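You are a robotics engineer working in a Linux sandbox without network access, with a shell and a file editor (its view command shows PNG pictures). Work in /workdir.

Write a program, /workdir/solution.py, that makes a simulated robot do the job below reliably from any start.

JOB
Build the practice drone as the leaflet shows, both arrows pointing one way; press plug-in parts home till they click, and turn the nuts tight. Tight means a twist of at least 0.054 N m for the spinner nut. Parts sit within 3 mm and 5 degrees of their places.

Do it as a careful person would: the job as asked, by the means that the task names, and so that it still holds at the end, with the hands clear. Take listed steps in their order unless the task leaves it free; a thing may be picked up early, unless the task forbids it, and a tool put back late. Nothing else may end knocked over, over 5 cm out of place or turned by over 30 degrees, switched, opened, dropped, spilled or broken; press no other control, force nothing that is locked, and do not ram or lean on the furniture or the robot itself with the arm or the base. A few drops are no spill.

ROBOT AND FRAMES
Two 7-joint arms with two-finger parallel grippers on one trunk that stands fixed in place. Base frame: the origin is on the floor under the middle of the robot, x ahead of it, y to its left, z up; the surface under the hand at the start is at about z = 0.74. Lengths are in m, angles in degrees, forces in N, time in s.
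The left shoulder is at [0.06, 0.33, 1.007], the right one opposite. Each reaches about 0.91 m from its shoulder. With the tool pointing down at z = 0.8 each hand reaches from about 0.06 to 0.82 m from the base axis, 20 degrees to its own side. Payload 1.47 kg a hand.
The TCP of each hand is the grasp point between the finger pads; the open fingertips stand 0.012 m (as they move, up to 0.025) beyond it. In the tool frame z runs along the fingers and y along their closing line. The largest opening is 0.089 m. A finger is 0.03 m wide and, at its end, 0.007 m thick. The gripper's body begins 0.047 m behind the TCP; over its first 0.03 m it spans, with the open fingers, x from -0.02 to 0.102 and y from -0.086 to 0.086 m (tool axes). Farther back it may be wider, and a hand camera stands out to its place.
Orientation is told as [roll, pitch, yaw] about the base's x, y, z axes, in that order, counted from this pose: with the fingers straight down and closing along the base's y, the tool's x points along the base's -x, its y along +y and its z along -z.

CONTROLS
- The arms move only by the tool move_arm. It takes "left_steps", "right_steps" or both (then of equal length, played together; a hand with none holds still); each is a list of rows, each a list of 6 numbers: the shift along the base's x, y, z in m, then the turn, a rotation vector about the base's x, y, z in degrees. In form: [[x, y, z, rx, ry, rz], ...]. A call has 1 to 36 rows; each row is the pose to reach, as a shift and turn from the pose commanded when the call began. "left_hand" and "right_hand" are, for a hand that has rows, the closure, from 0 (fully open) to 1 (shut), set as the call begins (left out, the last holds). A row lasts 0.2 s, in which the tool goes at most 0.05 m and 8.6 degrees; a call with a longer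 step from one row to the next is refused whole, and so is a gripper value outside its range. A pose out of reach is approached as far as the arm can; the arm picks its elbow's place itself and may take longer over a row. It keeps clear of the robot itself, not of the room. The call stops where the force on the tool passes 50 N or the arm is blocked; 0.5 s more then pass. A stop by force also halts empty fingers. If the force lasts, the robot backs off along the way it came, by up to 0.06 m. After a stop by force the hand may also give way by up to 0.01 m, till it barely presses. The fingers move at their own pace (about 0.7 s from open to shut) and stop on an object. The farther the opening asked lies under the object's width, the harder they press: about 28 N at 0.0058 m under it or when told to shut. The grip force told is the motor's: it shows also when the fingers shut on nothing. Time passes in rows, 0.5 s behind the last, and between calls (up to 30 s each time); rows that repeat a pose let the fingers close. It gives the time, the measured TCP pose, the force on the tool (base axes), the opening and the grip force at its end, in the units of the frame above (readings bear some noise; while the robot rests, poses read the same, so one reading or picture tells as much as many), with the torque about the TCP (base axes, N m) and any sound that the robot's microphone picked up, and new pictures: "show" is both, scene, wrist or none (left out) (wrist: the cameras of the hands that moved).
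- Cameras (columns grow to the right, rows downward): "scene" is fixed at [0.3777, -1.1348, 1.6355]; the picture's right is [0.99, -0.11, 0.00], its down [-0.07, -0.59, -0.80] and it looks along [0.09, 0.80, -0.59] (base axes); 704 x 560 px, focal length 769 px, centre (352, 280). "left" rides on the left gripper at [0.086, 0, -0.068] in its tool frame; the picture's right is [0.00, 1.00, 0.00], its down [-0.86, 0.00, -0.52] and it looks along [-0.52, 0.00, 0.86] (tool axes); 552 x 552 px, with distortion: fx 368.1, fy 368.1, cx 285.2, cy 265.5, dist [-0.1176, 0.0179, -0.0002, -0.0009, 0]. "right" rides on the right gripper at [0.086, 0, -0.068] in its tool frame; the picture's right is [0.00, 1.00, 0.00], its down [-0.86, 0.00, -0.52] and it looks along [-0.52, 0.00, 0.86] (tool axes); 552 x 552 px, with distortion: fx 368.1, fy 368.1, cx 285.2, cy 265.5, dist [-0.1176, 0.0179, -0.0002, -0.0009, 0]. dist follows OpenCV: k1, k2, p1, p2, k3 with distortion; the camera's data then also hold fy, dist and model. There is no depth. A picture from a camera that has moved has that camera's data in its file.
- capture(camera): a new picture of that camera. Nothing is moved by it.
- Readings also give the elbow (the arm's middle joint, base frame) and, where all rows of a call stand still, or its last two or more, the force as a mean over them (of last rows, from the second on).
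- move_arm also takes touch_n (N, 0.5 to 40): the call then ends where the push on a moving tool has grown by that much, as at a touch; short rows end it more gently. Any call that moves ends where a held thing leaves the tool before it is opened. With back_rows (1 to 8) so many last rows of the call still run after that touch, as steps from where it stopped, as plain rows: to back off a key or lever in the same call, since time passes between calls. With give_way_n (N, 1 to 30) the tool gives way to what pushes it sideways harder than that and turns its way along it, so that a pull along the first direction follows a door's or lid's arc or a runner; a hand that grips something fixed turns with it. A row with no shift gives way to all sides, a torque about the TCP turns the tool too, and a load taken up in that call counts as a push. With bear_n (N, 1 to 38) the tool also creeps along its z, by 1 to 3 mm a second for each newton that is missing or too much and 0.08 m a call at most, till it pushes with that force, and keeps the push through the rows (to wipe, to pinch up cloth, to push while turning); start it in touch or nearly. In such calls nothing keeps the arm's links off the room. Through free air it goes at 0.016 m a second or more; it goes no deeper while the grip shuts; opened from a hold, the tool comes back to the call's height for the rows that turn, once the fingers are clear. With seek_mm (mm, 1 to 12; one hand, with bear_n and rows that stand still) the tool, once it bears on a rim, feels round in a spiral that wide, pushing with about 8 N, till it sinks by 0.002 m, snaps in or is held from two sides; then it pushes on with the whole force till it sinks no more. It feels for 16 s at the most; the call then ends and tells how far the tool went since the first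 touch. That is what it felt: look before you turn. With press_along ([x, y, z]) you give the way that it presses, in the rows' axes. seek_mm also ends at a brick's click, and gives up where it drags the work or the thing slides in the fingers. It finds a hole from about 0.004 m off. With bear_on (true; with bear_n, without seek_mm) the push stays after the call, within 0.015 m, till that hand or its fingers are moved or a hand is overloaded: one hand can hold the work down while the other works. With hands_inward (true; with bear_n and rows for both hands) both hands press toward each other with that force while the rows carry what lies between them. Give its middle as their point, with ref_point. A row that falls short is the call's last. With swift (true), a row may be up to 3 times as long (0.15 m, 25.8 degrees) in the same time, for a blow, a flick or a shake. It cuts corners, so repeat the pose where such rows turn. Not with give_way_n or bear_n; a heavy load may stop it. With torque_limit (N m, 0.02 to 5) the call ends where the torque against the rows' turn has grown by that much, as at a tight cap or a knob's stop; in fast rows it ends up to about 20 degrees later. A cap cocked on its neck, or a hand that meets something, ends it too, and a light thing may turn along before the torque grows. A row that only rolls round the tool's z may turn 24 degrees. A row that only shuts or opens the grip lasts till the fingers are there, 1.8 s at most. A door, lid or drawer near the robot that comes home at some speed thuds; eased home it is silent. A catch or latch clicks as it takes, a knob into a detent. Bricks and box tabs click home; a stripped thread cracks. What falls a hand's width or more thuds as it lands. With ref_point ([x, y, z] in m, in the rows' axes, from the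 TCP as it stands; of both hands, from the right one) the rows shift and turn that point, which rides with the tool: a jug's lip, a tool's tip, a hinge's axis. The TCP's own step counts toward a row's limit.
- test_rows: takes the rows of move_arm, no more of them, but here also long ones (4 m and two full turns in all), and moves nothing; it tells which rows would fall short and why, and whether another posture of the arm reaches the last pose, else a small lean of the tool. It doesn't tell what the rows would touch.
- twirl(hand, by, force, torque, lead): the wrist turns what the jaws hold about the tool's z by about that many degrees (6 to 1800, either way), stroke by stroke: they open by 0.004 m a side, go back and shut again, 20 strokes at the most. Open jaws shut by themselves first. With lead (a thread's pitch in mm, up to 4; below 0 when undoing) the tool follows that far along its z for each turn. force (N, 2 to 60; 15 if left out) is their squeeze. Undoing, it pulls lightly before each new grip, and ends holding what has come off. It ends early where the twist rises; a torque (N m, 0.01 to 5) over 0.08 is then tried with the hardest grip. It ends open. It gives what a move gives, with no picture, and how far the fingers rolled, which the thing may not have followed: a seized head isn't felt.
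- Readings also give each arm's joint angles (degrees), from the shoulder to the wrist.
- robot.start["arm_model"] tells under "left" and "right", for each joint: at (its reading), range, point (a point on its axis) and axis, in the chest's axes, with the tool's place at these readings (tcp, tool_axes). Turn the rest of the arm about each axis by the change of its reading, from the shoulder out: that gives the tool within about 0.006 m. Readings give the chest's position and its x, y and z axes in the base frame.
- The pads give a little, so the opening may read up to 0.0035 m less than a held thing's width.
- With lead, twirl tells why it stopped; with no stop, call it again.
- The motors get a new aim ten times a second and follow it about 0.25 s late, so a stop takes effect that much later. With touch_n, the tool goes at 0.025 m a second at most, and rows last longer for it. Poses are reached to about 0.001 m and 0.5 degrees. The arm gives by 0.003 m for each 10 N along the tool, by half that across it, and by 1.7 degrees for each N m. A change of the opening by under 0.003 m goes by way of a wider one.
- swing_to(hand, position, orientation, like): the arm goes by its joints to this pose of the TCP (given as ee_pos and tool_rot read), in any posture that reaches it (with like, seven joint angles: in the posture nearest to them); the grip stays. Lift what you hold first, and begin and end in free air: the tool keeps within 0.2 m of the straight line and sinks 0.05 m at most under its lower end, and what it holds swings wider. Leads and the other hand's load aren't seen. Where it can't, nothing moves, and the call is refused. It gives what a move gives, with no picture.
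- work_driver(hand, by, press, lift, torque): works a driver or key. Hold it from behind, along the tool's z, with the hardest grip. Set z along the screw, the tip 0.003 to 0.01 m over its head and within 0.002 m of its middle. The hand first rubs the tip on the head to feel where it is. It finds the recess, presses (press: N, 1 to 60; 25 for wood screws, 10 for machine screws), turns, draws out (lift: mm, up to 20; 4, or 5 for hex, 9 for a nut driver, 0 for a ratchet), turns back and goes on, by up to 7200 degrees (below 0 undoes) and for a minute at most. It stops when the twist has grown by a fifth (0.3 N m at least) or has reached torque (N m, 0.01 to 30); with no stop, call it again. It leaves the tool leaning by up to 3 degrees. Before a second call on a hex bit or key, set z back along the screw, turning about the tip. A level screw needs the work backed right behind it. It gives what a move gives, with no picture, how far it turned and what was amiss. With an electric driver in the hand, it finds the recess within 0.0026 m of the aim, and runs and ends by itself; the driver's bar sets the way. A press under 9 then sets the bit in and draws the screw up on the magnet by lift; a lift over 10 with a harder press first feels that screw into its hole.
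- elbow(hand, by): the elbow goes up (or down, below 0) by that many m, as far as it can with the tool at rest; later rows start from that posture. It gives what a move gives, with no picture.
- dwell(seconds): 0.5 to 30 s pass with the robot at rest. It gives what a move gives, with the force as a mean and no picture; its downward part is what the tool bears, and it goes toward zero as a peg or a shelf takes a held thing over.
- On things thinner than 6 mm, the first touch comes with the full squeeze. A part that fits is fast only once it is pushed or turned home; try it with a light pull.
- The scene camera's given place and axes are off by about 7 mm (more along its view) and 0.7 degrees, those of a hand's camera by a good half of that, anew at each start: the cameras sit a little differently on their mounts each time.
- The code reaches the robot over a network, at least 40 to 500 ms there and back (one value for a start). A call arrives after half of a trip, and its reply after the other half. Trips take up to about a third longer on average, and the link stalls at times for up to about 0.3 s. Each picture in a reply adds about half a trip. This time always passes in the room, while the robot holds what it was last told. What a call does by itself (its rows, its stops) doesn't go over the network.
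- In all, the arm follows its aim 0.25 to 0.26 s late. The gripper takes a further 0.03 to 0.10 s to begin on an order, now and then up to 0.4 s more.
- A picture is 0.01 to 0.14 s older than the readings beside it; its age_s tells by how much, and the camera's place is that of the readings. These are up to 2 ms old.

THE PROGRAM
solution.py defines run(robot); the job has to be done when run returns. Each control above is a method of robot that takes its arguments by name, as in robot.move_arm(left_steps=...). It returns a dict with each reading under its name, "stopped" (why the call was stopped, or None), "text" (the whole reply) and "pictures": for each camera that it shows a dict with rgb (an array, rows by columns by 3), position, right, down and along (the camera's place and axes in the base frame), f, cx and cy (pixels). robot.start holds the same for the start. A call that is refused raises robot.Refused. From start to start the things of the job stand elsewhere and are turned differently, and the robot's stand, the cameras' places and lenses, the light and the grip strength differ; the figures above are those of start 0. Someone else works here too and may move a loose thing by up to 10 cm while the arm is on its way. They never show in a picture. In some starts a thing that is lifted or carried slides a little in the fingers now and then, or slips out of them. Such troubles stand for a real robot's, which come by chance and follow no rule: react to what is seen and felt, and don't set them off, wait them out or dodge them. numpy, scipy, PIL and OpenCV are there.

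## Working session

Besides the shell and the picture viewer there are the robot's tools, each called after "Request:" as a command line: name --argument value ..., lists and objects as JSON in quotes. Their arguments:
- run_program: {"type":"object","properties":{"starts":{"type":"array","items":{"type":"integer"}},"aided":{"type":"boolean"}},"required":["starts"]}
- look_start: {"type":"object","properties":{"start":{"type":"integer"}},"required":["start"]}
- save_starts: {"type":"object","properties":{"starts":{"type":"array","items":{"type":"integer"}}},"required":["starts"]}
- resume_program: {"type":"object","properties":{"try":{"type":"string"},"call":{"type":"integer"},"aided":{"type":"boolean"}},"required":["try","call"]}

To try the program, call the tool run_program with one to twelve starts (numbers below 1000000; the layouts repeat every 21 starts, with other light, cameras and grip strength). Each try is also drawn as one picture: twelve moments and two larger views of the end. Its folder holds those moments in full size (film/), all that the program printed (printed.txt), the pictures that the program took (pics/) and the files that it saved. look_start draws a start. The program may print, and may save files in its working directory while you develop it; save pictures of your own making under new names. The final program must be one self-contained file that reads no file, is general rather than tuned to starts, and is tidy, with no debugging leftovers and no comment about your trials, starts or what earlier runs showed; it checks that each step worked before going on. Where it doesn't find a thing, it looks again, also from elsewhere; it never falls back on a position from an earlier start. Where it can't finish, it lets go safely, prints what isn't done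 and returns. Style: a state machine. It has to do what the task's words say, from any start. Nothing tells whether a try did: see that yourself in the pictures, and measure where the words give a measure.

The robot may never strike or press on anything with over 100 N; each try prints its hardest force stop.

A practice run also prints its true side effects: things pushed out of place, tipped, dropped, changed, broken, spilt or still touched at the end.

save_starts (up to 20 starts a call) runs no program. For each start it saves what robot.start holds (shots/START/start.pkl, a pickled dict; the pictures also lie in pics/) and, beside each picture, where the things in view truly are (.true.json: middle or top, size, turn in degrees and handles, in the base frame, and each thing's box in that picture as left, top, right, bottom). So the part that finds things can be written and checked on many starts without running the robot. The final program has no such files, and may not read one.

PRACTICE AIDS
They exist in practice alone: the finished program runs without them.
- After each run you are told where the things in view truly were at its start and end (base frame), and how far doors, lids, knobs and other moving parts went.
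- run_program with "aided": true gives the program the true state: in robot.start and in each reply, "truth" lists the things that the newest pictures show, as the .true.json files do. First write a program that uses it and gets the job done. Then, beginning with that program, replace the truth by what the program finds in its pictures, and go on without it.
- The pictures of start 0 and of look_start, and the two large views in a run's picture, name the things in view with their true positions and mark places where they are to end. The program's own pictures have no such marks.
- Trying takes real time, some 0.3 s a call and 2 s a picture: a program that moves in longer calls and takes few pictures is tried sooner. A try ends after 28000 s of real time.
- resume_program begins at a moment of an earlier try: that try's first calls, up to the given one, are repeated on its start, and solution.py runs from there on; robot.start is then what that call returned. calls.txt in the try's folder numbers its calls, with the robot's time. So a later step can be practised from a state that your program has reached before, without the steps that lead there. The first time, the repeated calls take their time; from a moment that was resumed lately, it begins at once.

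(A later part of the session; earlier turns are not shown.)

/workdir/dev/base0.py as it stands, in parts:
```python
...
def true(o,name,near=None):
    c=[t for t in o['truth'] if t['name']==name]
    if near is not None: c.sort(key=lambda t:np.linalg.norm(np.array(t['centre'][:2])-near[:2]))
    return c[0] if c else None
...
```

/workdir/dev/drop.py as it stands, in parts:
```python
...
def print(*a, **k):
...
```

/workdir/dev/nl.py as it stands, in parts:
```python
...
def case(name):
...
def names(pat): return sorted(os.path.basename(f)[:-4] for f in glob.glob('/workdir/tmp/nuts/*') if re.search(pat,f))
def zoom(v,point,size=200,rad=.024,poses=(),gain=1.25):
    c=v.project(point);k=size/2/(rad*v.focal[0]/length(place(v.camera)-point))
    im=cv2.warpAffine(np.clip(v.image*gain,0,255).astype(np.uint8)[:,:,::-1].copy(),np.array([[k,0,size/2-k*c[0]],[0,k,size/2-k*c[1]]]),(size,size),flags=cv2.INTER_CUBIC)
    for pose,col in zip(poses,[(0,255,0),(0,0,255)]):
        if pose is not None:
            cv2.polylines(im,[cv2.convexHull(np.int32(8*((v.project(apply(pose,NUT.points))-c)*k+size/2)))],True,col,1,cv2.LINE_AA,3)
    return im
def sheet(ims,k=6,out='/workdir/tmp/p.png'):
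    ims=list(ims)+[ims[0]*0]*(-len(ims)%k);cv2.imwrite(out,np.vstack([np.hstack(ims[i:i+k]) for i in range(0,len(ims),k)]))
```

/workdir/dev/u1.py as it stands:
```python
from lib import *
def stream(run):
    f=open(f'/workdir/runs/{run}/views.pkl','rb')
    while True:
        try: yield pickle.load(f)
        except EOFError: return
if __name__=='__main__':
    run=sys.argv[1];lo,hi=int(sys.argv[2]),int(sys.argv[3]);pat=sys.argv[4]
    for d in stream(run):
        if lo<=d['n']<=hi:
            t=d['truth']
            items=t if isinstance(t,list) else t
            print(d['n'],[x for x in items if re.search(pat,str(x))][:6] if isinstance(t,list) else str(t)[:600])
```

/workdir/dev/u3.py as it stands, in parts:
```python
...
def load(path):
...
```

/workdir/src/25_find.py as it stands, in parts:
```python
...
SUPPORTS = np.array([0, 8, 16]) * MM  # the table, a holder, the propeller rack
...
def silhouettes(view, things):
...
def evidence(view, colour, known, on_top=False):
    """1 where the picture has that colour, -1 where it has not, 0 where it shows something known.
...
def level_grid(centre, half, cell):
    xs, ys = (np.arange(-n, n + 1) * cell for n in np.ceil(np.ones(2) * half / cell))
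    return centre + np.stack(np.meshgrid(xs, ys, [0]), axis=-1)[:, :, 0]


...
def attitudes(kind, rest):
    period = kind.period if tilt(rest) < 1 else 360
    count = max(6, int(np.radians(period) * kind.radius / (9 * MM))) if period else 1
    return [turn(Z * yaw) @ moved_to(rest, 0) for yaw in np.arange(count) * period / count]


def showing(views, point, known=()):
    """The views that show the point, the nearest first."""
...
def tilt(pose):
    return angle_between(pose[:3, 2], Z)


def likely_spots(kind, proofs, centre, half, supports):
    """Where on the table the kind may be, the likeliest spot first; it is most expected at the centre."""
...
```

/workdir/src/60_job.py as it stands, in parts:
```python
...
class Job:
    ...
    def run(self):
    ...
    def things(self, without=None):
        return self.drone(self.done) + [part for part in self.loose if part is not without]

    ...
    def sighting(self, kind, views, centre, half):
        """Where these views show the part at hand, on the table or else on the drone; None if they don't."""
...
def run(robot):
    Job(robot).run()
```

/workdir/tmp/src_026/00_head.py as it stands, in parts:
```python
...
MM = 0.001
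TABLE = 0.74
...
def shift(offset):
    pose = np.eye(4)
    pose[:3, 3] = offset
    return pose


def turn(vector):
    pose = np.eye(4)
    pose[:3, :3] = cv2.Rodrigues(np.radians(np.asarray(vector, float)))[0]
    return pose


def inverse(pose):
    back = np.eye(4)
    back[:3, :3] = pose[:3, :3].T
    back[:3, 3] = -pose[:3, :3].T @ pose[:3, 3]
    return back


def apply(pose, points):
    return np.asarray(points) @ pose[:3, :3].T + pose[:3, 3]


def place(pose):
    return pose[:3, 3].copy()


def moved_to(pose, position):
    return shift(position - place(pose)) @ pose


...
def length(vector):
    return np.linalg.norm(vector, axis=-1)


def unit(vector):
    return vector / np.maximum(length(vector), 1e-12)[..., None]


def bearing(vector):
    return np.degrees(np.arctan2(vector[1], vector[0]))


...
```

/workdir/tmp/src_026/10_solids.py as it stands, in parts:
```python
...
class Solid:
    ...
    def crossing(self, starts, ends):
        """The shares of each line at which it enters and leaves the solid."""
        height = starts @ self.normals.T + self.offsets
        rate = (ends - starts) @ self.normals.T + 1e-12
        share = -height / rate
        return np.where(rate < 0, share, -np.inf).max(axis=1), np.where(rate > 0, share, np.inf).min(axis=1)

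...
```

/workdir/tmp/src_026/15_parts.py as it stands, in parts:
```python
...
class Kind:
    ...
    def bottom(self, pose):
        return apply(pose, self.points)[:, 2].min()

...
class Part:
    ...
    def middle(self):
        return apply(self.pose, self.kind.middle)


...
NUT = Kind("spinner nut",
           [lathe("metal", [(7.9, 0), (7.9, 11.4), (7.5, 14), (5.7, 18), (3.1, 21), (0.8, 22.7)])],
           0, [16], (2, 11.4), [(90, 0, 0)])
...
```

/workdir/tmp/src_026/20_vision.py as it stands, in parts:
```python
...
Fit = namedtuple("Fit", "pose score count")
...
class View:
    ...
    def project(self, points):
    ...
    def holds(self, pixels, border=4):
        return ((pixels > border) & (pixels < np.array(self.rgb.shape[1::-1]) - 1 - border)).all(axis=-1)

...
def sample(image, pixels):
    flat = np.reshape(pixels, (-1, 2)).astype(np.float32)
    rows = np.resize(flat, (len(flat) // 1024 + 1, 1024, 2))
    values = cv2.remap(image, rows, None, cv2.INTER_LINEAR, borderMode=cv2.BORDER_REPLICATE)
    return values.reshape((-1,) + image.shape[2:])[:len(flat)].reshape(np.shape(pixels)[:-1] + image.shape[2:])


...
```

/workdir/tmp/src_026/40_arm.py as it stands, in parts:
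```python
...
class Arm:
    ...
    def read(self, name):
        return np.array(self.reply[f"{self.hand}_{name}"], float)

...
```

View /workdir/tmp/p.png

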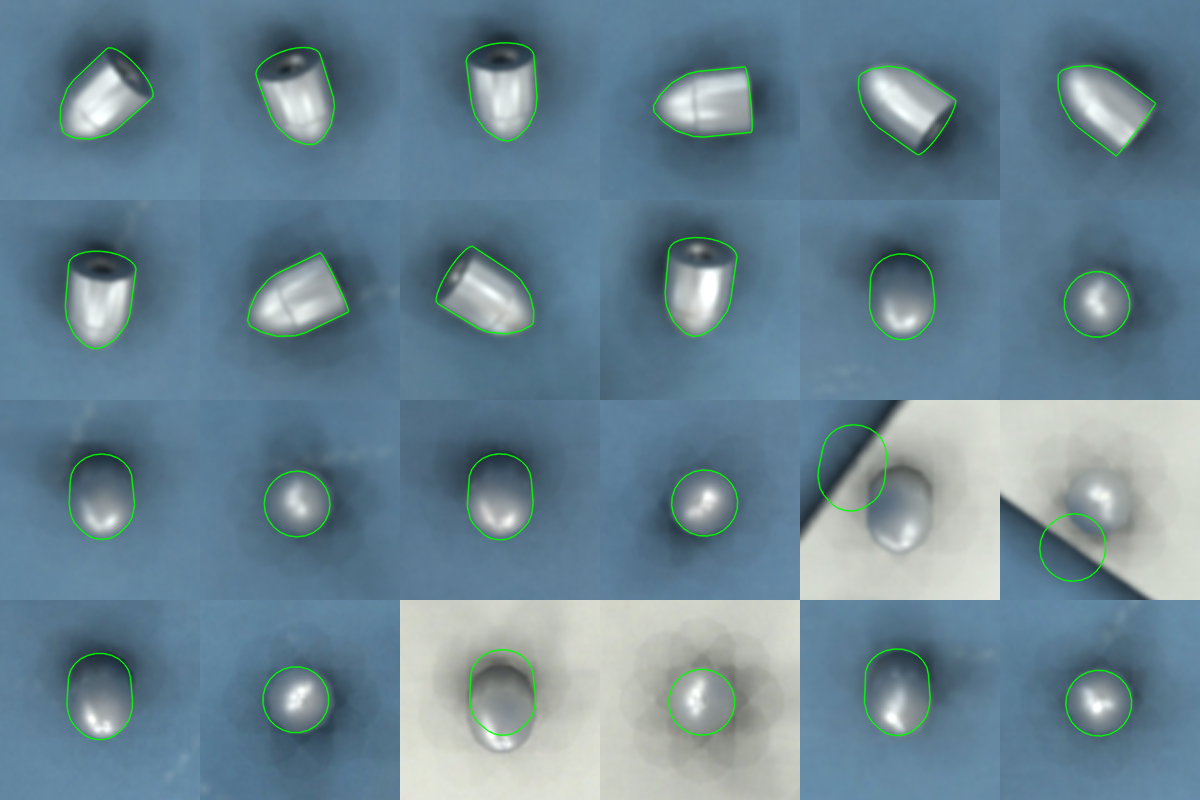

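```bash
cd /workdir/dev && cat > nm.py <<'EOF'
TONES = np.array([[0, 5, 0], [-14, 0, 14], [-10, 25, -15]], np.float32)  # brightness and two tints, each by its usual scatter


def tones(rgb):
    return np.log(np.float32(rgb) + 1) @ TONES.T


def nut_picture(attitude, eye, grid, ground):
    """How a nut, its middle at the origin, looks on ground of that colour: it mirrors the room above and the ground below."""
    solid, pose = NUT.solids[0], attitude @ shift(-NUT.middle)
    rays = unit(grid.reshape(-1, 3) - eye)
    start, up = apply(inverse(pose), eye), pose[2, :3]
    ways = rays @ pose[:3, :3]
    enter, leave = solid.crossing(start, start + ways)
    normals = solid.normals[((start + ways * np.clip(enter, 0, 2)[:, None]) @ solid.normals.T + solid.offsets).argmax(axis=1)]
    mirrored = np.minimum(rays[:, 2] - 2 * (ways * normals).sum(axis=1) * (normals @ up), 0.7)[:, None]
    below = eye + rays * (NUT.bottom(pose) - eye[2]) / rays[:, 2:] - apply(pose, Z * 9 * MM)
    shadow = np.maximum(1 - (10 * MM / length(below)) ** 3, 0.58)[:, None]
    return np.where((enter < leave)[:, None], 95 + 72 * mirrored + ground * (0.27 - 0.17 * mirrored), ground * shadow).reshape(grid.shape)


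def match_nut(views, middle, turns, known, cell, reach):
    """The pose, within reach of that middle and in one of those attitudes, in which a nut looks most like the pictures."""
    window, grid = level_grid(np.zeros(3), 18 * MM, cell), level_grid(middle, 18 * MM + reach, cell)
    within, count = length(window) < 18 * MM, len(grid) - len(window) + 1
    ring = np.array([apply(turn(Z * angle), X * 27 * MM) for angle in range(0, 360, 10)]) + middle
    gains, most = np.zeros((len(turns), count, count)), np.zeros((len(turns), count, count))
    for view in views:
        pixels = view.project(grid)
        ground = np.median(sample(view.developed, view.project(ring)), axis=0) / 64 / 0.95
        free = sample(np.float32(view.clear > silhouettes(view, known)), pixels) * view.holds(pixels)
        layers = np.dstack([tones(sample(view.developed, pixels) / 64), free])
        layers = np.lib.stride_tricks.sliding_window_view(layers, within.shape, (0, 1))[..., within]
        seen, free = layers[:, :, :3], layers[:, :, 3]

        def alike(a, b):
            return free / (1 + ((a - b) ** 2).sum(axis=-2))

        bare = tones(ground)[:, None]
        gains -= alike(seen, bare).sum(axis=-1)
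        for i, attitude in enumerate(turns):
            eye = place(view.camera) - middle
            picture = cv2.GaussianBlur(nut_picture(attitude, eye, window, ground), (0, 0), 1.3 * length(eye) / view.focal[0] / cell)
            picture = tones(picture[within]).T
            gains[i] += alike(seen, picture).sum(axis=-1)
            most[i] += (free - alike(picture, bare)).sum(axis=-1)
    i, row, column = best = np.unravel_index(gains.argmax(), gains.shape)
    pose = shift(grid[row + len(window) // 2, column + len(window) // 2]) @ turns[i] @ shift(-NUT.middle)
    return Fit(pose, gains[best] / max(most[best], 0.25 * within.sum() * len(views)), most[best] / within.sum() / len(views))


def examine_nut(views, spot, known, supports):
    views = showing(views, spot, known)[:3]
    if not views: return None
    rough = [match_nut(views, np.r_[spot[:2], TABLE + support + apply(rest, NUT.middle)[2]], attitudes(NUT, rest), known, 1.5 * MM, 9 * MM)
             for rest, support in itertools.product(NUT.rests, supports)]
    fine = []
    for pose, _, _ in sorted(rough, key=lambda found: -found.score)[:2]:
        yaws = np.r_[-24:25:6, 156:205:6] if tilt(pose) > 1 else [0]
        fine.append(match_nut(views, apply(pose, NUT.middle), [turn(Z * yaw) @ moved_to(pose, 0) for yaw in yaws], known, 0.75 * MM, 3 * MM))
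    return sorted(fine, key=lambda found: -found.score)
EOF
cat > n4.py <<'EOF'
from nl import *
exec(open('nm.py').read())
def d(f): return f"{f.score:.2f}/{f.count:.2f} {((apply(f.pose,NUT.middle)-Z*TABLE)/MM).round(1)} {'L%.0f'%bearing(f.pose[:3,2]) if tilt(f.pose)>1 else 'U'}"
if __name__=='__main__':
  ims=[]
  for n in ['027_start48_0496','027_start48_0520','027_start48_0548','027_start48_0617','027_start48_0828','027_start48_0947','027_start48_0990','027_start48_1043']+names('027_start(49|50|47).*inspect')[1:20:3]:
    job,views,tr=case(n);t0=time.time();known=job.things(job.part)
    proofs={v:evidence(v,'metal',known) for v in views};spot=next(likely_spots(NUT,proofs,job.part.middle,.054,SUPPORTS))
    F=examine_nut(views,spot,known,SUPPORTS);print(n[9:16],*map(d,F),f'{time.time()-t0:.1f}s')
    ims+=[zoom(v,job.part.middle,poses=[F[0].pose]) for v in views]
  sheet(ims)
EOF
python n4.py
```

```text
48_0496 0.62/0.72 [ 729.  -138.5    7.9] L36 0.54/0.60 [ 726.7 -140.    11.3] U 0.6s
48_0520 0.69/0.70 [ 735.5 -247.2    7.9] L-16 0.58/0.61 [ 737.  -248.    11.3] U 0.6s
48_0548 0.65/0.70 [ 730.  -251.2    7.9] L18 0.59/0.66 [ 728.5 -252.    15.9] L-170 0.7s
48_0617 0.55/0.61 [ 578.  -288.    11.3] U 0.43/0.61 [ 581.  -287.3   19.3] U 0.4s
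48_0828 0.56/0.69 [ 803.6 -476.7    7.9] L-84 0.50/0.62 [ 804.3 -476.    11.3] U 0.6s
48_0947 0.63/0.71 [ 577.  -274.4    7.9] L8 0.56/0.66 [ 574.8 -274.4   15.9] L178 0.7s
48_0990 0.52/0.72 [ 412.3 -197.3    7.9] L-68 0.49/0.60 [ 413.8 -195.    11.3] U 0.6s
48_1043 0.56/0.61 [ 494.2 -229.    11.3] U 0.43/0.61 [ 495.  -229.    19.3] U 0.4s
47_0424 0.55/0.61 [ 422.4 -360.    11.3] U 0.38/0.61 [ 425.4 -359.2   19.3] U 0.4s
47_0553 0.41/0.56 [ 479.2 -190.2   11.3] U 0.40/0.56 [ 478.4 -191.7   19.3] U 0.4s
49_0516 0.49/0.61 [ 621.5 -203.2   11.3] U 0.41/0.61 [ 624.5 -203.2   19.3] U 0.4s
49_0650 0.73/0.56 [ 516.6 -253.    19.3] U 0.67/0.56 [ 515.8 -253.7   11.3] U 0.4s
50_0453 0.59/0.62 [ 561.5 -178.8   11.3] U 0.49/0.62 [ 561.5 -177.2   19.3] U 0.4s
50_0574 0.48/0.61 [ 516.1 -128.2   11.3] U 0.39/0.61 [ 519.1 -126.7   19.3] U 0.4s
```

View /workdir/tmp/p.png

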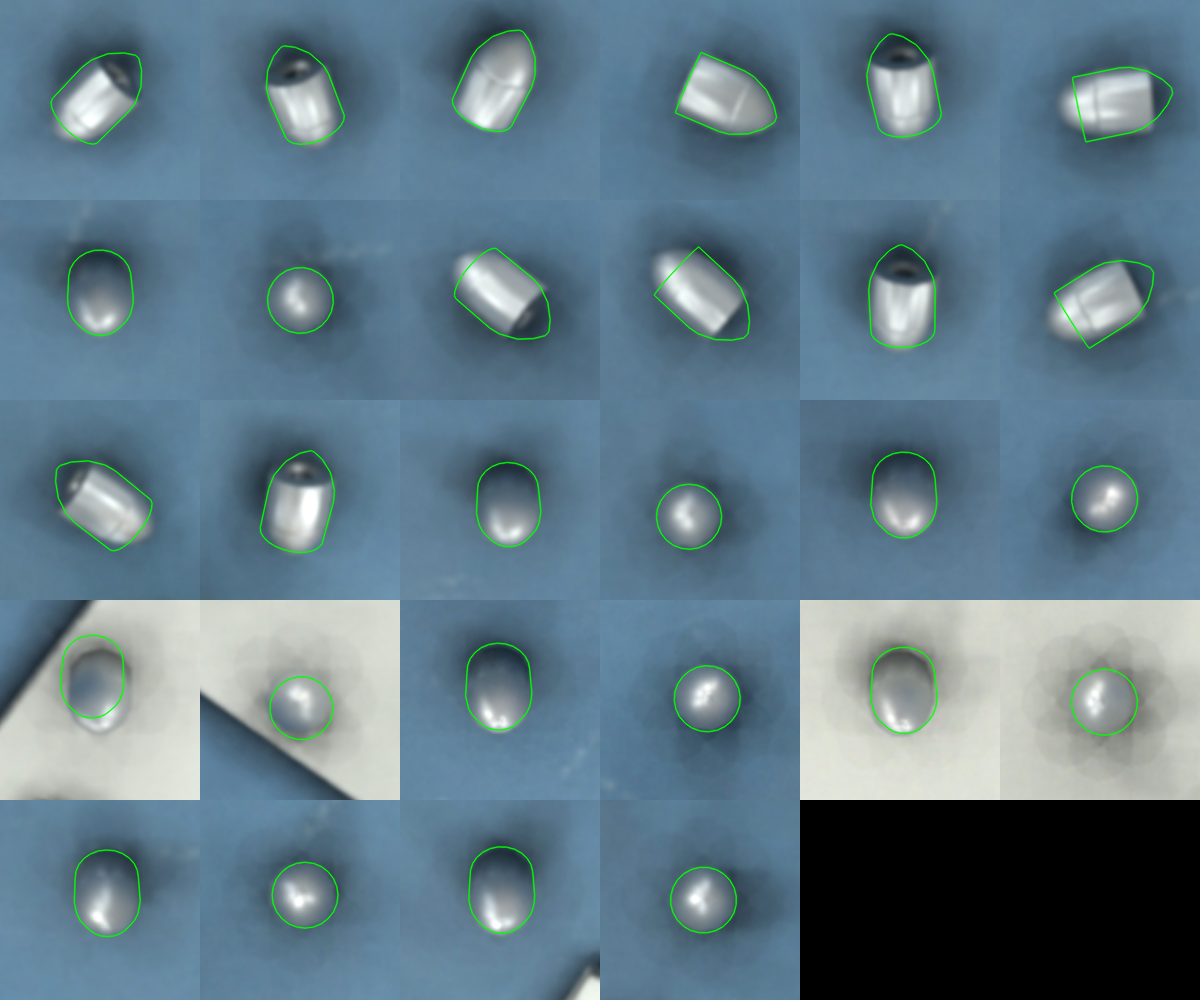

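```bash
cd /workdir/dev && ls ../shots/3/pics; cat > n5.py <<'EOF'
# build a compact evaluation set: (name, views, known, spot, truth)
from nl import *
import json
def start_truth(run):
    k=int(run[9:11])%21;T=set()
    for f in glob.glob(f'/workdir/shots/{k}/pics/*.true.json'):
        j=json.load(open(f));j=j if isinstance(j,list) else next(v for v in j.values() if isinstance(v,list) and v and isinstance(v[0],dict))
        T|={(tuple(t['centre']),t['yaw'],t['tilt']) for t in j if 'nut' in t['name']}
    return T
if __name__=='__main__':
  out=[]
  for n in names('inspect'):
    job,views,tr=case(n);known=job.things(job.part);aided=bool(tr)
    pose=job.sighting(NUT,views,job.part.middle,.054);c=job.part.middle if pose is None else apply(pose,NUT.middle)
    t=min(tr or start_truth(n),key=lambda t:length(np.array(t[0])-c));d=length(np.array(t[0])-c)
    if d>(.03 if aided else .004): t=None
    proofs={v:evidence(v,'metal',known) for v in views};spots=list(itertools.islice(likely_spots(NUT,proofs,job.part.middle,.054,SUPPORTS),5))
    out.append((n,pose,t,spots,aided))
  pickle.dump(out,open('../tmp/nutset.pkl','wb'))
  for n,pose,t,spots,aided in out:
    if pose is None or t and (length(apply(pose,NUT.middle)-t[0])>.002 or t[2]>20) or not t and (aided or tilt(pose)>1): print(n[:16],pose is not None and (round(tilt(pose)),((apply(pose,NUT.middle)-t[0])*1e3).round() if t else ''),t and (t[0][2],t[2]),len(spots))
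  print(len(out),sum(o[2] is not None for o in out))
EOF
time python n5.py | sed -E 's/array|[()]//g; s/ +/ /g' | paste - - | cut -c1-200
```

```text
000_left.json
000_left.png
000_left.true.json
000_right.json
000_right.png
000_right.true.json
000_scene.json
000_scene.png
000_scene.true.json
023_start26_0605 False 0.759, 0 1	023_start26_0619 False 0.759, 0 1
023_start26_0633 False 0.759, 0 1	023_start26_0647 False 0.759, 0 1
023_start26_0661 False 0.759, 0 1	023_start26_0675 False 0.759, 0 1
023_start26_0689 0, [ 5., -0., 0.] 0.759, 0 1	023_start26_0703 False 0.759, 0 1
023_start26_0717 False 0.759, 0 1	023_start26_0731 False 0.759, 0 1
023_start26_0745 False 0.759, 0 1	023_start34_0562 False None 0
023_start35_0578 90, [ 0., 0., -0.] 0.748, 90 2	023_start40_0553 False None 0
023_start40_0566 90, [ 2., 1., -0.] 0.756, 90 1	025_start51_0775 False None 1
025_start51_0786 False None 1	026_start21_0891 90, [-0., 1., -0.] 0.748, 90 2
026_start28_0631 90, [ 1., 1., -0.] 0.748, 90 1	026_start28_0659 90, [ 0., 1., -0.] 0.748, 90 1
026_start29_0711 90, [ 0., -1., -0.] 0.748, 90 1	026_start29_0732 90, [ 0., -1., -0.] 0.748, 90 1
026_start29_0752 90, [ 0., -1., -0.] 0.748, 90 1	026_start29_1228 False None 1
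026_start29_1254 False None 1	026_start29_1341 False None 1
026_start29_1427 False None 0	026_start41_1065 90, [ 0., -0., -0.] 0.748, 90 2
027_start46_0587 False 0.751, 0 0	027_start48_0496 90, '' None 1
027_start48_0520 90, '' None 1	027_start48_0548 90, '' None 1
027_start48_0755 False None 5	027_start48_0777 False None 1
027_start48_0801 False None 1	027_start48_0828 90, '' None 1
027_start48_0852 90, '' None 1	027_start48_0882 90, '' None 1
027_start48_0990 90, '' None 1	027_start48_1012 90, '' None 2
027_start54_0566 False None 2	267 194
real	2m35.561s
user	2m35.256s
sys	0m0.330s
```

```bash
cd /workdir/dev && cat > n6.py <<'EOF'
from nl import *
S={o[0][:16]:o for o in pickle.load(open('../tmp/nutset.pkl','rb'))};ims=[]
for n in sys.argv[1:]:
    job,views,tr=case(n);o=S[n];c=np.array(o[2][0]) if o[2] else job.part.middle
    print(n,job.part.middle.round(3),c,[s.round(3) for s in o[3]][:2],[place(p.pose).round(3) for p in job.loose if p is not job.part and length(p.middle-c)<.04])
    ims+=[zoom(v,c,rad=.035) for v in views];cv2.putText(ims[-2],n[1:3]+n[8:16],(3,14),0,.45,(0,255,255),1)
sheet(ims)
EOF
python n6.py 023_start26_0605 023_start26_0689 023_start40_0566 025_start51_0775 025_start51_0786 026_start29_1228 027_start46_0587 027_start48_0755 027_start48_0777 027_start48_0801 027_start54_0566 023_start34_0562
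```

```text
023_start26_0605 [ 0.482 -0.192  0.759] [ 0.478 -0.193  0.759] [array([ 0.485, -0.195,  0.756])] []
023_start26_0689 [ 0.481 -0.19   0.767] [ 0.478 -0.193  0.759] [array([ 0.481, -0.193,  0.756])] []
023_start40_0566 [ 0.435 -0.308  0.756] [ 0.431 -0.309  0.756] [array([ 0.432, -0.308,  0.756])] []
025_start51_0775 [0.569 0.282 0.751] [0.56945657 0.28238277 0.75135   ] [array([0.518, 0.3  , 0.759])] []
025_start51_0786 [0.433 0.177 0.759] [0.43257962 0.17684177 0.75935   ] [array([0.466, 0.189, 0.759])] []
026_start29_1228 [0.425 0.081 0.751] [0.42506924 0.08070393 0.75135   ] [array([0.437, 0.096, 0.759])] []
027_start46_0587 [ 0.696 -0.33   0.751] [ 0.697 -0.33   0.751] [] []
027_start48_0755 [ 0.592 -0.12   0.773] [ 0.59199812 -0.11994622  0.77335   ] [array([ 0.595, -0.126,  0.756]), array([ 0.58 , -0.105,  0.756])] []
027_start48_0777 [ 0.517 -0.472  0.751] [ 0.51724003 -0.47183124  0.75135   ] [array([ 0.517, -0.49 ,  0.756])] []
027_start48_0801 [ 0.694 -0.752  0.751] [ 0.69426872 -0.75168361  0.75135   ] [array([ 0.73 , -0.788,  0.759])] []
027_start54_0566 [0.42  0.229 0.759] [0.42023475 0.22927553 0.75935   ] [array([0.408, 0.232, 0.756]), array([0.453, 0.238, 0.756])] []
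023_start34_0562 [ 0.728 -0.166  0.751] [ 0.72839179 -0.16573283  0.75140325] [] []
```

View /workdir/tmp/p.png

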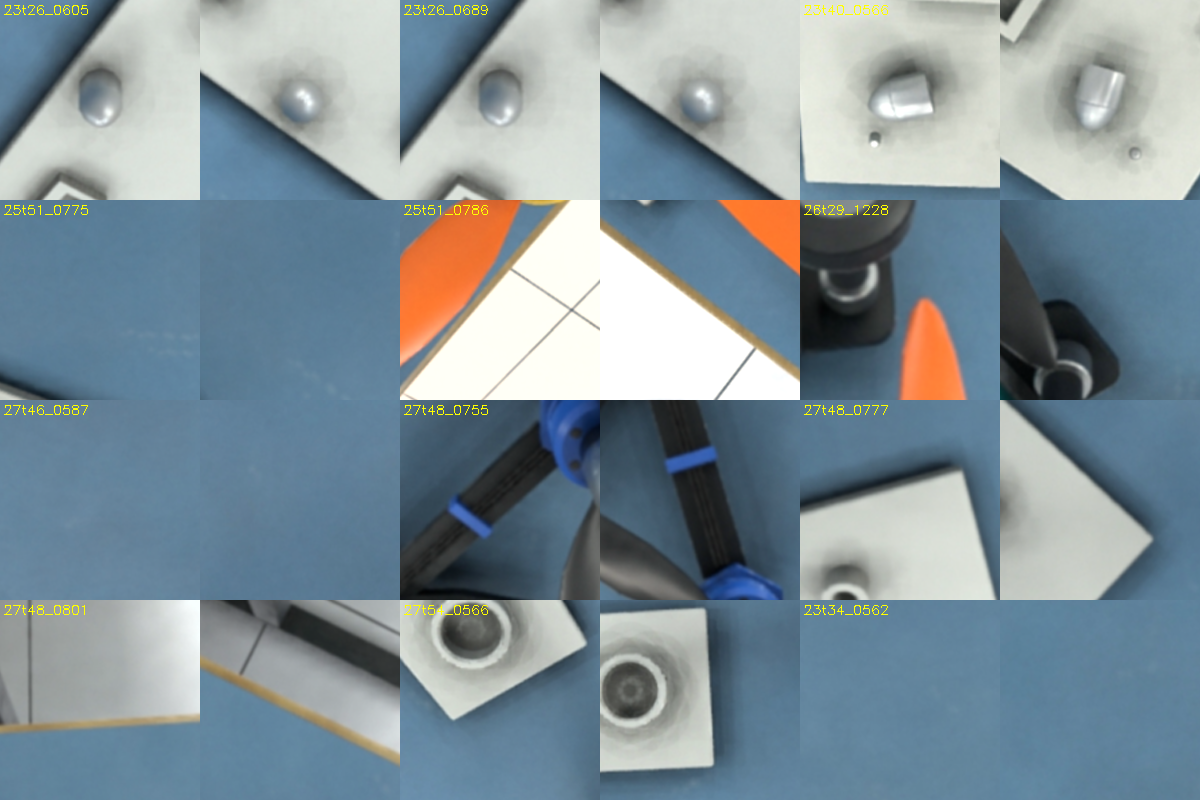

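```bash
cd /workdir/dev && cat > nm.py <<'EOF'
PAR=dict(lum=5,tint=14,mag=25,nu=3,out=1.0,env=1,blur=1.3,win=17,sh=.58,g0=95,g1=72,top=.7,k0=.27,k1=.17,ring=27)
def tones(rgb):
    P=PAR;T=np.array([[0, P['lum'], 0], [-P['tint'], 0, P['tint']], [-.4*P['mag'], P['mag'], -.6*P['mag']]], np.float32)
    return np.log(np.float32(rgb) + 1) @ T.T


def nut_picture(attitude, eye, grid, around):
    P=PAR
    solid, pose = NUT.solids[0], attitude @ shift(-NUT.middle)
    rays = unit(grid.reshape(-1, 3) - eye)
    start, ways = apply(inverse(pose), eye), rays @ pose[:3, :3]
    enter, leave = solid.crossing(start, start + ways)
    hit = enter < leave
    below = eye + rays * (NUT.bottom(pose) - eye[2]) / rays[:, 2:] - apply(pose, Z * 9 * MM)
    ground = np.median(around, axis=0)
    picture = ground * np.maximum(1 - (10 * MM / length(below)) ** 3, P['sh'])[:, None]
    normals = solid.normals[((start + ways[hit] * enter[hit, None]) @ solid.normals.T + solid.offsets).argmax(axis=1)] @ pose[:3, :3].T
    mirrored = rays[hit] - 2 * (rays[hit] * normals).sum(axis=1, keepdims=True) * normals
    up = np.minimum(mirrored[:, 2:], P['top'])
    weights = np.exp(3 * mirrored @ COMPASS.T)
    env = weights @ around / weights.sum(axis=1, keepdims=True)
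    env = ground + (env - ground) * P['env'] * np.clip(2.5 * (1 + up), 0, 1)
    picture[hit] = P['g0'] + P['g1'] * up + env * (P['k0'] - P['k1'] * up)
    return picture.reshape(grid.shape), hit.reshape(grid.shape[:2])

COMPASS = np.array([apply(turn(Z * angle), X) for angle in range(0, 360, 10)])
def match_nut(views, middle, turns, known, cell, reach):
    P=PAR
    window, grid = level_grid(np.zeros(3), P['win'] * MM, cell), level_grid(middle, P['win'] * MM + reach, cell)
    within, count = length(window) < P['win'] * MM, len(grid) - len(window) + 1
    gains, most, inner, area, outer, rest = np.zeros((6, len(turns), count, count))
    for view in views:
        pixels = view.project(grid)
        around = sample(view.developed, view.project(middle + P['ring'] * MM * COMPASS)) / 64 / 0.95
        free = sample(np.float32(view.clear > silhouettes(view, known)), pixels) * view.holds(pixels)
        layers = np.dstack([tones(sample(view.developed, pixels) / 64), free])
        layers = np.lib.stride_tricks.sliding_window_view(layers, within.shape, (0, 1))[..., within]
        seen, free = layers[:, :, :3], layers[:, :, 3]

        def unlike(a, b):
            return free * np.log1p(((a - b) ** 2).sum(axis=-2) / P['nu'])

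        bare = tones(0.85 * np.median(around, axis=0))[:, None]
        null = unlike(seen, bare)
        for i, attitude in enumerate(turns):
            eye = place(view.camera) - middle
            picture, hit = nut_picture(attitude, eye, window, around)
            picture = cv2.GaussianBlur(picture, (0, 0), P['blur'] * length(eye) / view.focal[0] / cell)
            picture, hit = tones(picture[within]).T, np.float32(hit[within])
            w = hit + P['out'] * (1 - hit)
            loss = unlike(seen, picture)
            gains[i] += (null - loss) @ w
            most[i] += unlike(picture, bare) @ w
            inner[i] += loss @ hit; area[i] += free @ hit; outer[i] += loss @ (1 - hit); rest[i] += free @ (1 - hit)
    i, row, column = best = np.unravel_index(gains.argmax(), gains.shape)
    pose = shift(grid[row + len(window) // 2, column + len(window) // 2]) @ turns[i] @ shift(-NUT.middle)
    return Fit(pose, gains[best] / within.sum() / len(views), (gains[best] / (most[best] + 1e-6), inner[best] / (area[best] + 1e-6), outer[best] / (rest[best] + 1e-6)))


def examine_nut(views, spot, known, supports):
    views = showing(views, spot, known)[:3]
    if not views: return []
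    rough = []
    for rest, support in itertools.product(NUT.rests, supports):
        turns = [turn(Z * yaw) @ moved_to(rest, 0) for yaw in range(0, 360, 30 if tilt(rest) > 1 else 360)]
        rough.append(match_nut(views, np.r_[spot[:2], TABLE + support + apply(rest, NUT.middle)[2]], turns, known, 1.5 * MM, 9 * MM))
    fine = []
    for pose, _, _ in sorted(rough, key=lambda found: -found.score)[:2]:
        for yaws in (np.r_[-18:19:6], np.r_[162:199:6]) if tilt(pose) > 1 else [[0]]:
            fine.append(match_nut(views, apply(pose, NUT.middle - Z * 3 * MM * (yaws[0] > 0)), [turn(Z * yaw) @ moved_to(pose, 0) for yaw in yaws], known, 0.75 * MM, 3 * MM))
    return sorted(fine, key=lambda found: -found.score)
EOF
cat > n7.py <<'EOF'
from nl import *
exec(open('nm.py').read())
LY={'027_start48_0496':(.7250,-.1415),'027_start48_0520':(.7355,-.2472),'027_start48_0548':(.7245,-.2528),'027_start48_0828':(.8022,-.4703),'027_start48_0947':(.5707,-.2751),'027_start48_0990':(.4098,-.1924)}
S=pickle.load(open('../tmp/nutset.pkl','rb'));C=[];k=0
for n,pose,t,spots,aided in S:
    if n[:16] in LY: t=((*LY[n[:16]],.748),0,90)
    if not spots or re.match('023_start26_0(633|647|661|675|703|717|731)',n): continue
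    cat='ph' if pose is None and not t else None if not t else 'ly' if t[2]>20 else 'ho' if t[0][2]>.755 else 'up'
    k+=cat=='up'
    if cat is None or cat=='up' and k%8: continue
    job,views,tr=case(n);c=np.array(t[0]) if t else job.part.middle
    C.append((n,cat,views,job.things(job.part),min(spots,key=lambda s:length(s-c)) if t else c,c))
def ev(show=False):
    R={}
    for n,cat,views,known,spot,c in C:
        F=examine_nut(views,spot,known,SUPPORTS[:2])
        if not F: continue
        e=[length(apply(f.pose,NUT.middle)-c)/MM for f in F];right=int(np.argmin(e))
        R.setdefault(cat,[]).append((e[0],F[right].score/max([f.score for j,f in enumerate(F) if j!=right]+[1e-3]),F[0].score,*F[0].count,*((apply(F[0].pose,NUT.middle)-c)/MM)))
        if show and (e[0]>2 and cat!='ph'): print('  ',n[:16],np.round(R[cat][-1],2))
    for cat,r in R.items():
        r=np.array(r);q=lambda j:np.percentile(r[:,j],[0,50,100]).round(2)
        print(' ',cat,len(r),*(() if cat=='ph' else('bad',(r[:,0]>2).sum(),'err',np.median(r[:,0]).round(1),'margin',q(1)[:2])),'gain',q(2),'rel',q(3),'in',q(4),'out',q(5))
base=dict(PAR)
for a in sys.argv[1:]:
    PAR.update(base);PAR.update(eval(f'dict({a})'));print(a or 'base');ev(not a)
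EOF
(python n7.py "" "env=0" "nu=10" "out=.4" > /tmp/a.txt & python n7.py "lum=3" "lum=8" "tint=25,mag=45" "nu=30" > /tmp/b.txt; wait; cat /tmp/a.txt /tmp/b.txt)
```

```text
base
   023_start40_0401 [8.38 0.99 0.52 0.69 0.58 0.98 0.65 0.26 8.35]
   023_start40_0442 [ 7.74  0.96  0.28  0.79  0.74  0.77  1.19 -0.19 -7.65]
   026_start22_0540 [ 7.97  1.    0.11  0.37  0.3   0.19 -0.08  2.24 -7.65]
   027_start48_0496 [ 2.14  1.13  0.87  0.88  0.33  0.11 -2.   -0.76 -0.1 ]
  up 19 bad 1 err 0.9 margin [0.99 1.4 ] gain [0.21 0.42 0.6 ] rel [0.31 0.61 0.8 ] in [0.34 0.51 0.92] out [0.09 0.13 0.98]
  ho 20 bad 2 err 0.8 margin [0.96 1.13] gain [0.11 0.18 0.28] rel [0.37 0.66 0.88] in [0.22 0.29 0.74] out [0.04 0.13 0.78]
  ly 15 bad 1 err 0.4 margin [1.08 1.19] gain [0.25 0.94 1.03] rel [0.87 0.93 1.05] in [0.18 0.25 0.34] out [0.11 0.16 0.27]
  ph 9 gain [-0.69  0.35  0.97] rel [-0.96  0.53  0.86] in [0.37 0.82 1.91] out [0.38 1.69 2.26]
env=0
  up 19 bad 0 err 0.9 margin [1.02 1.4 ] gain [0.21 0.42 0.55] rel [0.3  0.62 0.83] in [0.39 0.52 0.92] out [0.09 0.13 0.83]
  ho 20 bad 2 err 0.8 margin [0.96 1.15] gain [0.11 0.16 0.22] rel [0.44 0.67 0.91] in [0.22 0.29 1.04] out [0.04 0.14 0.79]
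  ly 15 bad 1 err 0.4 margin [1.08 1.19] gain [0.25 0.94 1.02] rel [0.87 0.93 1.04] in [0.21 0.25 0.34] out [0.11 0.17 0.27]
  ph 9 gain [-0.69  0.3   0.81] rel [-0.96  0.56  0.78] in [0.39 1.07 1.98] out [0.38 1.61 2.27]
nu=10
  up 19 bad 2 err 0.9 margin [0.34 1.36] gain [0.11 0.23 0.35] rel [0.33 0.66 0.88] in [0.12 0.21 0.69] out [0.03 0.04 0.94]
  ho 20 bad 6 err 0.9 margin [0.56 1.11] gain [0.05 0.08 0.16] rel [0.42 0.78 1.15] in [0.08 0.1  0.64] out [0.01 0.05 0.89]
  ly 15 bad 1 err 0.4 margin [1.07 1.17] gain [0.11 0.55 0.6 ] rel [0.96 0.99 1.29] in [0.06 0.08 0.14] out [0.04 0.06 0.11]
  ph 9 gain [-0.36  0.23  0.63] rel [-1.13  0.65  0.97] in [0.17 0.38 1.06] out [0.15 0.97 1.48]
out=.4
  up 19 bad 1 err 0.9 margin [0.98 1.42] gain [0.17 0.37 0.56] rel [0.28 0.62 0.83] in [0.34 0.51 0.92] out [0.09 0.13 0.98]
  ho 20 bad 2 err 0.7 margin [0.93 1.08] gain [0.1  0.15 0.22] rel [0.49 0.77 0.95] in [0.19 0.3  0.74] out [0.04 0.14 0.77]
  ly 15 bad 1 err 0.5 margin [1.07 1.19] gain [0.17 0.85 0.93] rel [0.89 0.92 1.  ] in [0.18 0.24 0.34] out [0.11 0.16 0.28]
  ph 9 gain [-0.58  0.4   0.87] rel [-0.92  0.67  0.89] in [0.34 0.83 1.91] out [0.38 1.66 2.6 ]
lum=3
  up 19 bad 1 err 0.9 margin [1.02 1.4 ] gain [0.15 0.36 0.57] rel [0.25 0.6  0.84] in [0.25 0.46 0.85] out [0.05 0.09 1.03]
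  ho 20 bad 1 err 0.7 margin [0.94 1.09] gain [0.08 0.11 0.19] rel [0.47 0.79 1.03] in [0.14 0.19 0.6 ] out [0.02 0.07 0.71]
  ly 15 bad 1 err 0.5 margin [1.1  1.19] gain [0.16 0.89 0.95] rel [0.9  0.95 1.15] in [0.12 0.16 0.26] out [0.07 0.1  0.18]
  ph 9 gain [-0.61  0.38  0.95] rel [-0.97  0.69  0.9 ] in [0.22 0.66 1.86] out [0.2  1.54 2.2 ]
lum=8
  up 19 bad 0 err 0.9 margin [1.07 1.4 ] gain [0.29 0.49 0.65] rel [0.35 0.6  0.73] in [0.5  0.67 1.05] out [0.14 0.21 0.93]
  ho 20 bad 2 err 0.9 margin [0.95 1.16] gain [0.15 0.29 0.39] rel [0.3  0.59 0.79] in [0.34 0.46 0.99] out [0.08 0.2  0.93]
  ly 15 bad 0 err 0.4 margin [1.05 1.19] gain [0.37 1.03 1.15] rel [0.79 0.88 0.92] in [0.31 0.39 0.51] out [0.17 0.28 0.43]
  ph 9 gain [-0.78  0.33  1.01] rel [-0.9   0.38  0.77] in [0.57 1.19 2.18] out [0.55 2.08 3.05]
tint=25,mag=45
  up 19 bad 1 err 0.9 margin [0.97 1.45] gain [0.22 0.54 0.81] rel [0.23 0.55 0.76] in [0.57 0.92 1.51] out [0.14 0.25 1.49]
  ho 20 bad 1 err 0.9 margin [0.99 1.13] gain [0.16 0.21 0.28] rel [0.43 0.63 0.84] in [0.31 0.49 1.17] out [0.06 0.17 1.02]
  ly 15 bad 1 err 0.5 margin [1.12 1.21] gain [0.32 1.27 1.38] rel [0.82 0.88 0.92] in [0.32 0.4  0.57] out [0.18 0.27 0.4 ]
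  ph 9 gain [-0.97  0.51  1.11] rel [-0.94  0.56  0.74] in [0.5  1.32 2.9 ] out [0.45 2.26 3.11]
nu=30
  up 19 bad 2 err 0.9 margin [1.15 1.33] gain [0.05 0.11 0.21] rel [0.34 0.7  0.92] in [0.05 0.09 0.33] out [0.01 0.02 0.46]
  ho 20 bad 8 err 1.2 margin [0.45 1.09] gain [0.02 0.03 0.08] rel [0.33 0.83 1.59] in [0.03 0.04 0.35] out [0.   0.02 0.48]
  ly 15 bad 1 err 0.4 margin [1.07 1.15] gain [0.04 0.28 0.31] rel [0.98 1.02 1.46] in [0.02 0.03 0.05] out [0.01 0.02 0.04]
  ph 9 gain [-0.16  0.13  0.38] rel [-0.97  0.76  1.17] in [0.12 0.17 0.54] out [0.06 0.53 0.82]
```

```bash
cd /workdir/dev && python - <<'EOF'
s=open('nm.py').read()
a=s.index('def nut_picture');b=s.index('def examine_nut')
s=s[:a]+'''COMPASS = np.array([apply(turn(Z * angle), X) for angle in range(0, 360, 10)])
def nut_picture(attitude, eye, grid, ground):
    P=PAR
    solid, pose = NUT.solids[0], attitude @ shift(-NUT.middle)
    rays = unit(grid.reshape(-1, 3) - eye)
    start, ways = apply(inverse(pose), eye), rays @ pose[:3, :3]
    enter, leave = solid.crossing(start, start + ways)
    hit = enter < leave
    below = eye + rays * (NUT.bottom(pose) - eye[2]) / rays[:, 2:] - apply(pose, Z * 9 * MM)
    picture = np.ones(3) * np.maximum(1 - (10 * MM / length(below)) ** 3, P['sh'])[:, None]
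    normals = solid.normals[((start + ways[hit] * enter[hit, None]) @ solid.normals.T + solid.offsets).argmax(axis=1)] @ pose[:3, :3].T
    mirrored = rays[hit] - 2 * (rays[hit] * normals).sum(axis=1, keepdims=True) * normals
    up = np.minimum(mirrored[:, 2:], P['top'])
    picture[hit] = P['g0'] + P['g1'] * up + ground * (P['k0'] - P['k1'] * up)
    return np.float32(np.c_[tones(picture), ~hit]).reshape(*grid.shape[:2], 4)

def match_nut(views, middle, turns, known, cell, reach):
    P=PAR
    window, grid = level_grid(np.zeros(3), P['win'] * MM, cell), level_grid(middle, P['win'] * MM + reach, cell)
    within, count = length(window) < P['win'] * MM, len(grid) - len(window) + 1
    gains, most, inner, area, outer, rest = np.zeros((6, len(turns), count, count))
    for view in views:
        pixels = view.project(grid)
        around = sample(view.developed, view.project(middle + P['ring'] * MM * COMPASS)) / 64 / 0.95 + 1
        free = sample(np.float32(view.clear > silhouettes(view, known)), pixels) * view.holds(pixels)
        seen = tones(sample(view.developed, pixels) / 64 + 1)
        grounds = tones(around[around[:, 0].argsort()[P['pick']]])
        ground = grounds[length((seen[:, :, None] - grounds - tones(np.full(3, .85))) * [P['gl'], 1, 1]).argmin(axis=2)]
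        layers = np.lib.stride_tricks.sliding_window_view(np.dstack([seen, ground, free]), within.shape, (0, 1))[..., within]
        seen, ground, free = layers[:, :, :3], layers[:, :, 3:6], layers[:, :, 6]

        def unlike(a, b):
            return free * np.log1p(((a - b) ** 2).sum(axis=-2) / P['nu'])

        bare = ground + tones(np.full(3, P['bare']))[:, None]
        null = unlike(seen, bare)
        for i, attitude in enumerate(turns):
            eye = place(view.camera) - middle
            picture = nut_picture(attitude, eye, window, np.median(around, axis=0) if P['env'] else np.mean(around, axis=0))
            picture = cv2.GaussianBlur(picture, (0, 0), P['blur'] * length(eye) / view.focal[0] / cell)[within].T
            picture, hit = picture[:3] + picture[3] * ground, 1 - picture[3]
            w = hit + P['out'] * (1 - hit)
            loss = unlike(seen, picture)
            gains[i] += (null - loss) @ w
            most[i] += unlike(picture, bare) @ w
            inner[i] += loss @ hit; area[i] += free @ hit; outer[i] += loss @ (1 - hit); rest[i] += free @ (1 - hit)
            if DBG is not None: DBG.append((seen[count//2,count//2], picture[count//2,count//2], within))
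    i, row, column = best = np.unravel_index(gains.argmax(), gains.shape)
    pose = shift(grid[row + len(window) // 2, column + len(window) // 2]) @ turns[i] @ shift(-NUT.middle)
    return Fit(pose, gains[best] / within.sum() / len(views), (gains[best] / (most[best] + 1e-6), inner[best] / (area[best] + 1e-6), outer[best] / (rest[best] + 1e-6)))

DBG=None
'''+s[b:]
s=s.replace("np.log(np.float32(rgb) + 1)","np.log(np.float32(rgb))").replace("lum=5,tint=14,mag=25","lum=7,tint=18,mag=35,gl=.5,bare=.85,pick=[3,18,32]")
open('nm.py','w').write(s)
EOF
cat > n8.py <<'EOF'
from nl import *
exec(open('nm.py').read())
S={o[0][:16]:o for o in pickle.load(open('../tmp/nutset.pkl','rb'))};ims=[]
for n in sys.argv[1:]:
    job,views,tr=case(n);o=S[n];c=np.array(o[2][0]) if o[2] else job.part.middle;known=job.things(job.part)
    DBG=None;f=examine_nut(views,c,known,SUPPORTS[:2])[0];DBG=[];print(n,np.round(f.count,2))
    match_nut(views,apply(f.pose,NUT.middle),[moved_to(f.pose,0)],known,.5*MM,0)
    Ti=np.linalg.inv(tones(np.exp(np.eye(3))))
    for a,b,w in DBG:
        for x in a,b:
            im=np.zeros(w.shape+(3,));im[w]=np.exp(x.T@Ti);ims.append(cv2.resize(np.uint8(np.clip(im*1.2,0,255))[:,:,::-1],(140,140),interpolation=cv2.INTER_CUBIC))
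sheet(ims,8)
EOF
(python n7.py "" "env=0" "pick=[18]" "out=.4" > /tmp/a.txt & python n7.py "bare=.95" "nu=1" "blur=.8" > /tmp/b.txt; python n8.py 027_start48_0617 027_start48_0947 027_start47_0424 023_start26_0605 023_start40_0401 023_start40_0442 026_start22_0540 027_start49_0516 027_start49_0650 023_start40_0566; wait; cat /tmp/a.txt /tmp/b.txt)
```

```text
027_start48_0617 [0.58 0.65 0.15]
027_start48_0947 [0.88 0.52 0.18]
027_start47_0424 [0.61 0.62 0.15]
023_start26_0605 [0.32 1.02 0.37]
023_start40_0401 [0.38 0.74 0.48]
023_start40_0442 [0.45 1.3  0.4 ]
026_start22_0540 [0.38 0.37 0.22]
027_start49_0516 [0.46 0.83 0.22]
027_start49_0650 [0.48 0.46 0.13]
023_start40_0566 [0.73 0.36 0.19]
base
   023_start26_0605 [5.26 1.08 0.13 0.27 1.02 0.33 5.06 1.4  0.35]
   023_start26_0619 [5.28 1.01 0.17 0.38 1.03 0.36 4.94 1.84 0.35]
   023_start26_0689 [5.07 1.62 0.17 0.38 1.02 0.37 4.69 1.9  0.35]
   023_start26_0745 [5.13 1.34 0.17 0.36 1.01 0.38 4.82 1.75 0.35]
   023_start40_0442 [ 7.66  0.9   0.25  0.46  1.26  0.39  0.44 -0.19 -7.65]
   025_start53_0233 [8.39 0.23 0.13 0.17 1.15 0.57 0.47 0.72 8.35]
   026_start29_0636 [ 7.74  0.99  0.12  0.33  0.52  0.16 -0.88 -0.8  -7.65]
   026_start41_1025 [ 2.03  1.75  0.48  0.54  0.64  0.16 -2.    0.    0.35]
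   027_start47_0553 [5.67 1.16 0.11 0.22 1.02 0.35 4.92 2.79 0.35]
   027_start49_0650 [ 7.89  0.98  0.16  0.42  0.58  0.18 -1.69 -0.96 -7.65]
  up 19 bad 2 err 1.1 margin [0.23 1.5 ] gain [0.12 0.44 0.52] rel [0.14 0.52 0.62] in [0.55 0.72 1.15] out [0.15 0.2  0.57]
  ho 20 bad 8 err 0.9 margin [-40.32   1.13] gain [-0.04  0.15  0.25] rel [-0.11  0.38  0.49] in [0.35 0.5  1.26] out [0.1  0.22 0.39]
  ly 15 bad 0 err 0.5 margin [1.05 1.21] gain [0.26 1.03 1.15] rel [0.73 0.86 0.89] in [0.33 0.39 0.52] out [0.16 0.23 0.38]
  ph 9 gain [-0.88 -0.2   0.13] rel [-0.99 -0.62  0.16] in [0.6  1.28 3.84] out [0.47 0.59 1.45]
env=0
  up 19 bad 1 err 1.1 margin [1.06 1.58] gain [0.11 0.44 0.52] rel [0.13 0.52 0.62] in [0.56 0.7  1.14] out [0.15 0.2  0.48]
  ho 20 bad 4 err 0.8 margin [-41.39   1.15] gain [-0.04  0.17  0.32] rel [-0.11  0.35  0.49] in [0.31 0.49 1.02] out [0.1  0.2  0.38]
  ly 15 bad 0 err 0.5 margin [1.05 1.21] gain [0.26 1.04 1.16] rel [0.73 0.86 0.89] in [0.31 0.4  0.52] out [0.16 0.23 0.38]
  ph 9 gain [-0.88 -0.23  0.11] rel [-0.99 -0.64  0.16] in [0.55 1.12 3.16] out [0.47 0.59 1.33]
pick=[18]
  up 19 bad 0 err 0.9 margin [1.02 1.36] gain [0.23 0.53 0.71] rel [0.27 0.62 0.77] in [0.55 0.72 1.16] out [0.16 0.24 0.95]
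  ho 20 bad 5 err 1.1 margin [0.89 1.12] gain [0.14 0.24 0.31] rel [0.35 0.59 0.77] in [0.35 0.47 1.38] out [0.08 0.22 0.99]
  ly 15 bad 0 err 0.5 margin [1.11 1.18] gain [0.36 1.1  1.21] rel [0.8  0.89 0.93] in [0.37 0.41 0.53] out [0.24 0.3  0.44]
  ph 9 gain [-0.85  0.76  0.88] rel [-0.89  0.46  0.7 ] in [0.66 1.53 3.51] out [0.56 2.34 5.83]
out=.4
  up 19 bad 1 err 1.1 margin [1.12 1.47] gain [0.11 0.38 0.46] rel [0.15 0.54 0.65] in [0.55 0.72 1.15] out [0.15 0.2  0.47]
  ho 20 bad 7 err 0.9 margin [0.38 1.06] gain [0.03 0.12 0.17] rel [0.12 0.48 0.6 ] in [0.35 0.49 1.26] out [0.1  0.2  0.39]
  ly 15 bad 0 err 0.5 margin [1.1 1.2] gain [0.18 0.94 1.02] rel [0.71 0.87 0.89] in [0.33 0.39 0.52] out [0.16 0.23 0.38]
  ph 9 gain [-0.73 -0.21  0.36] rel [-0.97 -0.53  0.45] in [0.67 1.28 3.92] out [0.56 0.59 1.62]
bare=.95
  up 19 bad 0 err 1.1 margin [1.12 1.38] gain [0.25 0.64 0.72] rel [0.23 0.61 0.69] in [0.55 0.71 1.15] out [0.14 0.2  0.47]
  ho 20 bad 13 err 5.0 margin [0.89 1.03] gain [0.16 0.43 0.51] rel [0.25 0.6  0.68] in [0.35 0.55 1.35] out [0.09 0.19 0.38]
  ly 15 bad 0 err 0.5 margin [1.04 1.17] gain [0.52 1.22 1.36] rel [0.76 0.89 0.92] in [0.33 0.4  0.52] out [0.16 0.23 0.38]
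  ph 9 gain [-1.05 -0.25  0.22] rel [-0.96 -0.35  0.35] in [0.48 1.3  3.96] out [0.45 0.58 1.6 ]
nu=1
  up 19 bad 2 err 1.1 margin [0.08 1.61] gain [0.15 0.6  0.73] rel [0.11 0.44 0.54] in [1.07 1.29 1.92] out [0.34 0.45 1.13]
  ho 20 bad 8 err 1.1 margin [0.93 1.19] gain [0.05 0.24 0.36] rel [0.06 0.29 0.4 ] in [0.77 1.   2.14] out [0.25 0.46 0.73]
  ly 15 bad 0 err 0.5 margin [1.04 1.23] gain [0.43 1.37 1.52] rel [0.56 0.75 0.8 ] in [0.71 0.83 1.01] out [0.36 0.51 0.8 ]
  ph 9 gain [-1.22 -0.45  0.05] rel [-0.86 -0.52  0.04] in [1.27 2.13 4.92] out [0.93 1.08 2.32]
blur=.8
  up 19 bad 3 err 1.1 margin [0.07 1.53] gain [0.1  0.42 0.51] rel [0.11 0.49 0.59] in [0.59 0.76 1.22] out [0.15 0.2  0.56]
  ho 20 bad 8 err 0.9 margin [-49.51   1.14] gain [-0.05  0.15  0.24] rel [-0.13  0.36  0.47] in [0.37 0.52 1.28] out [0.1  0.22 0.39]
  ly 15 bad 0 err 0.5 margin [1.06 1.21] gain [0.26 1.02 1.14] rel [0.69 0.84 0.87] in [0.34 0.41 0.54] out [0.16 0.24 0.41]
  ph 9 gain [-0.89 -0.21  0.13] rel [-0.99 -0.66  0.18] in [0.59 1.37 3.96] out [0.48 0.58 1.31]
```

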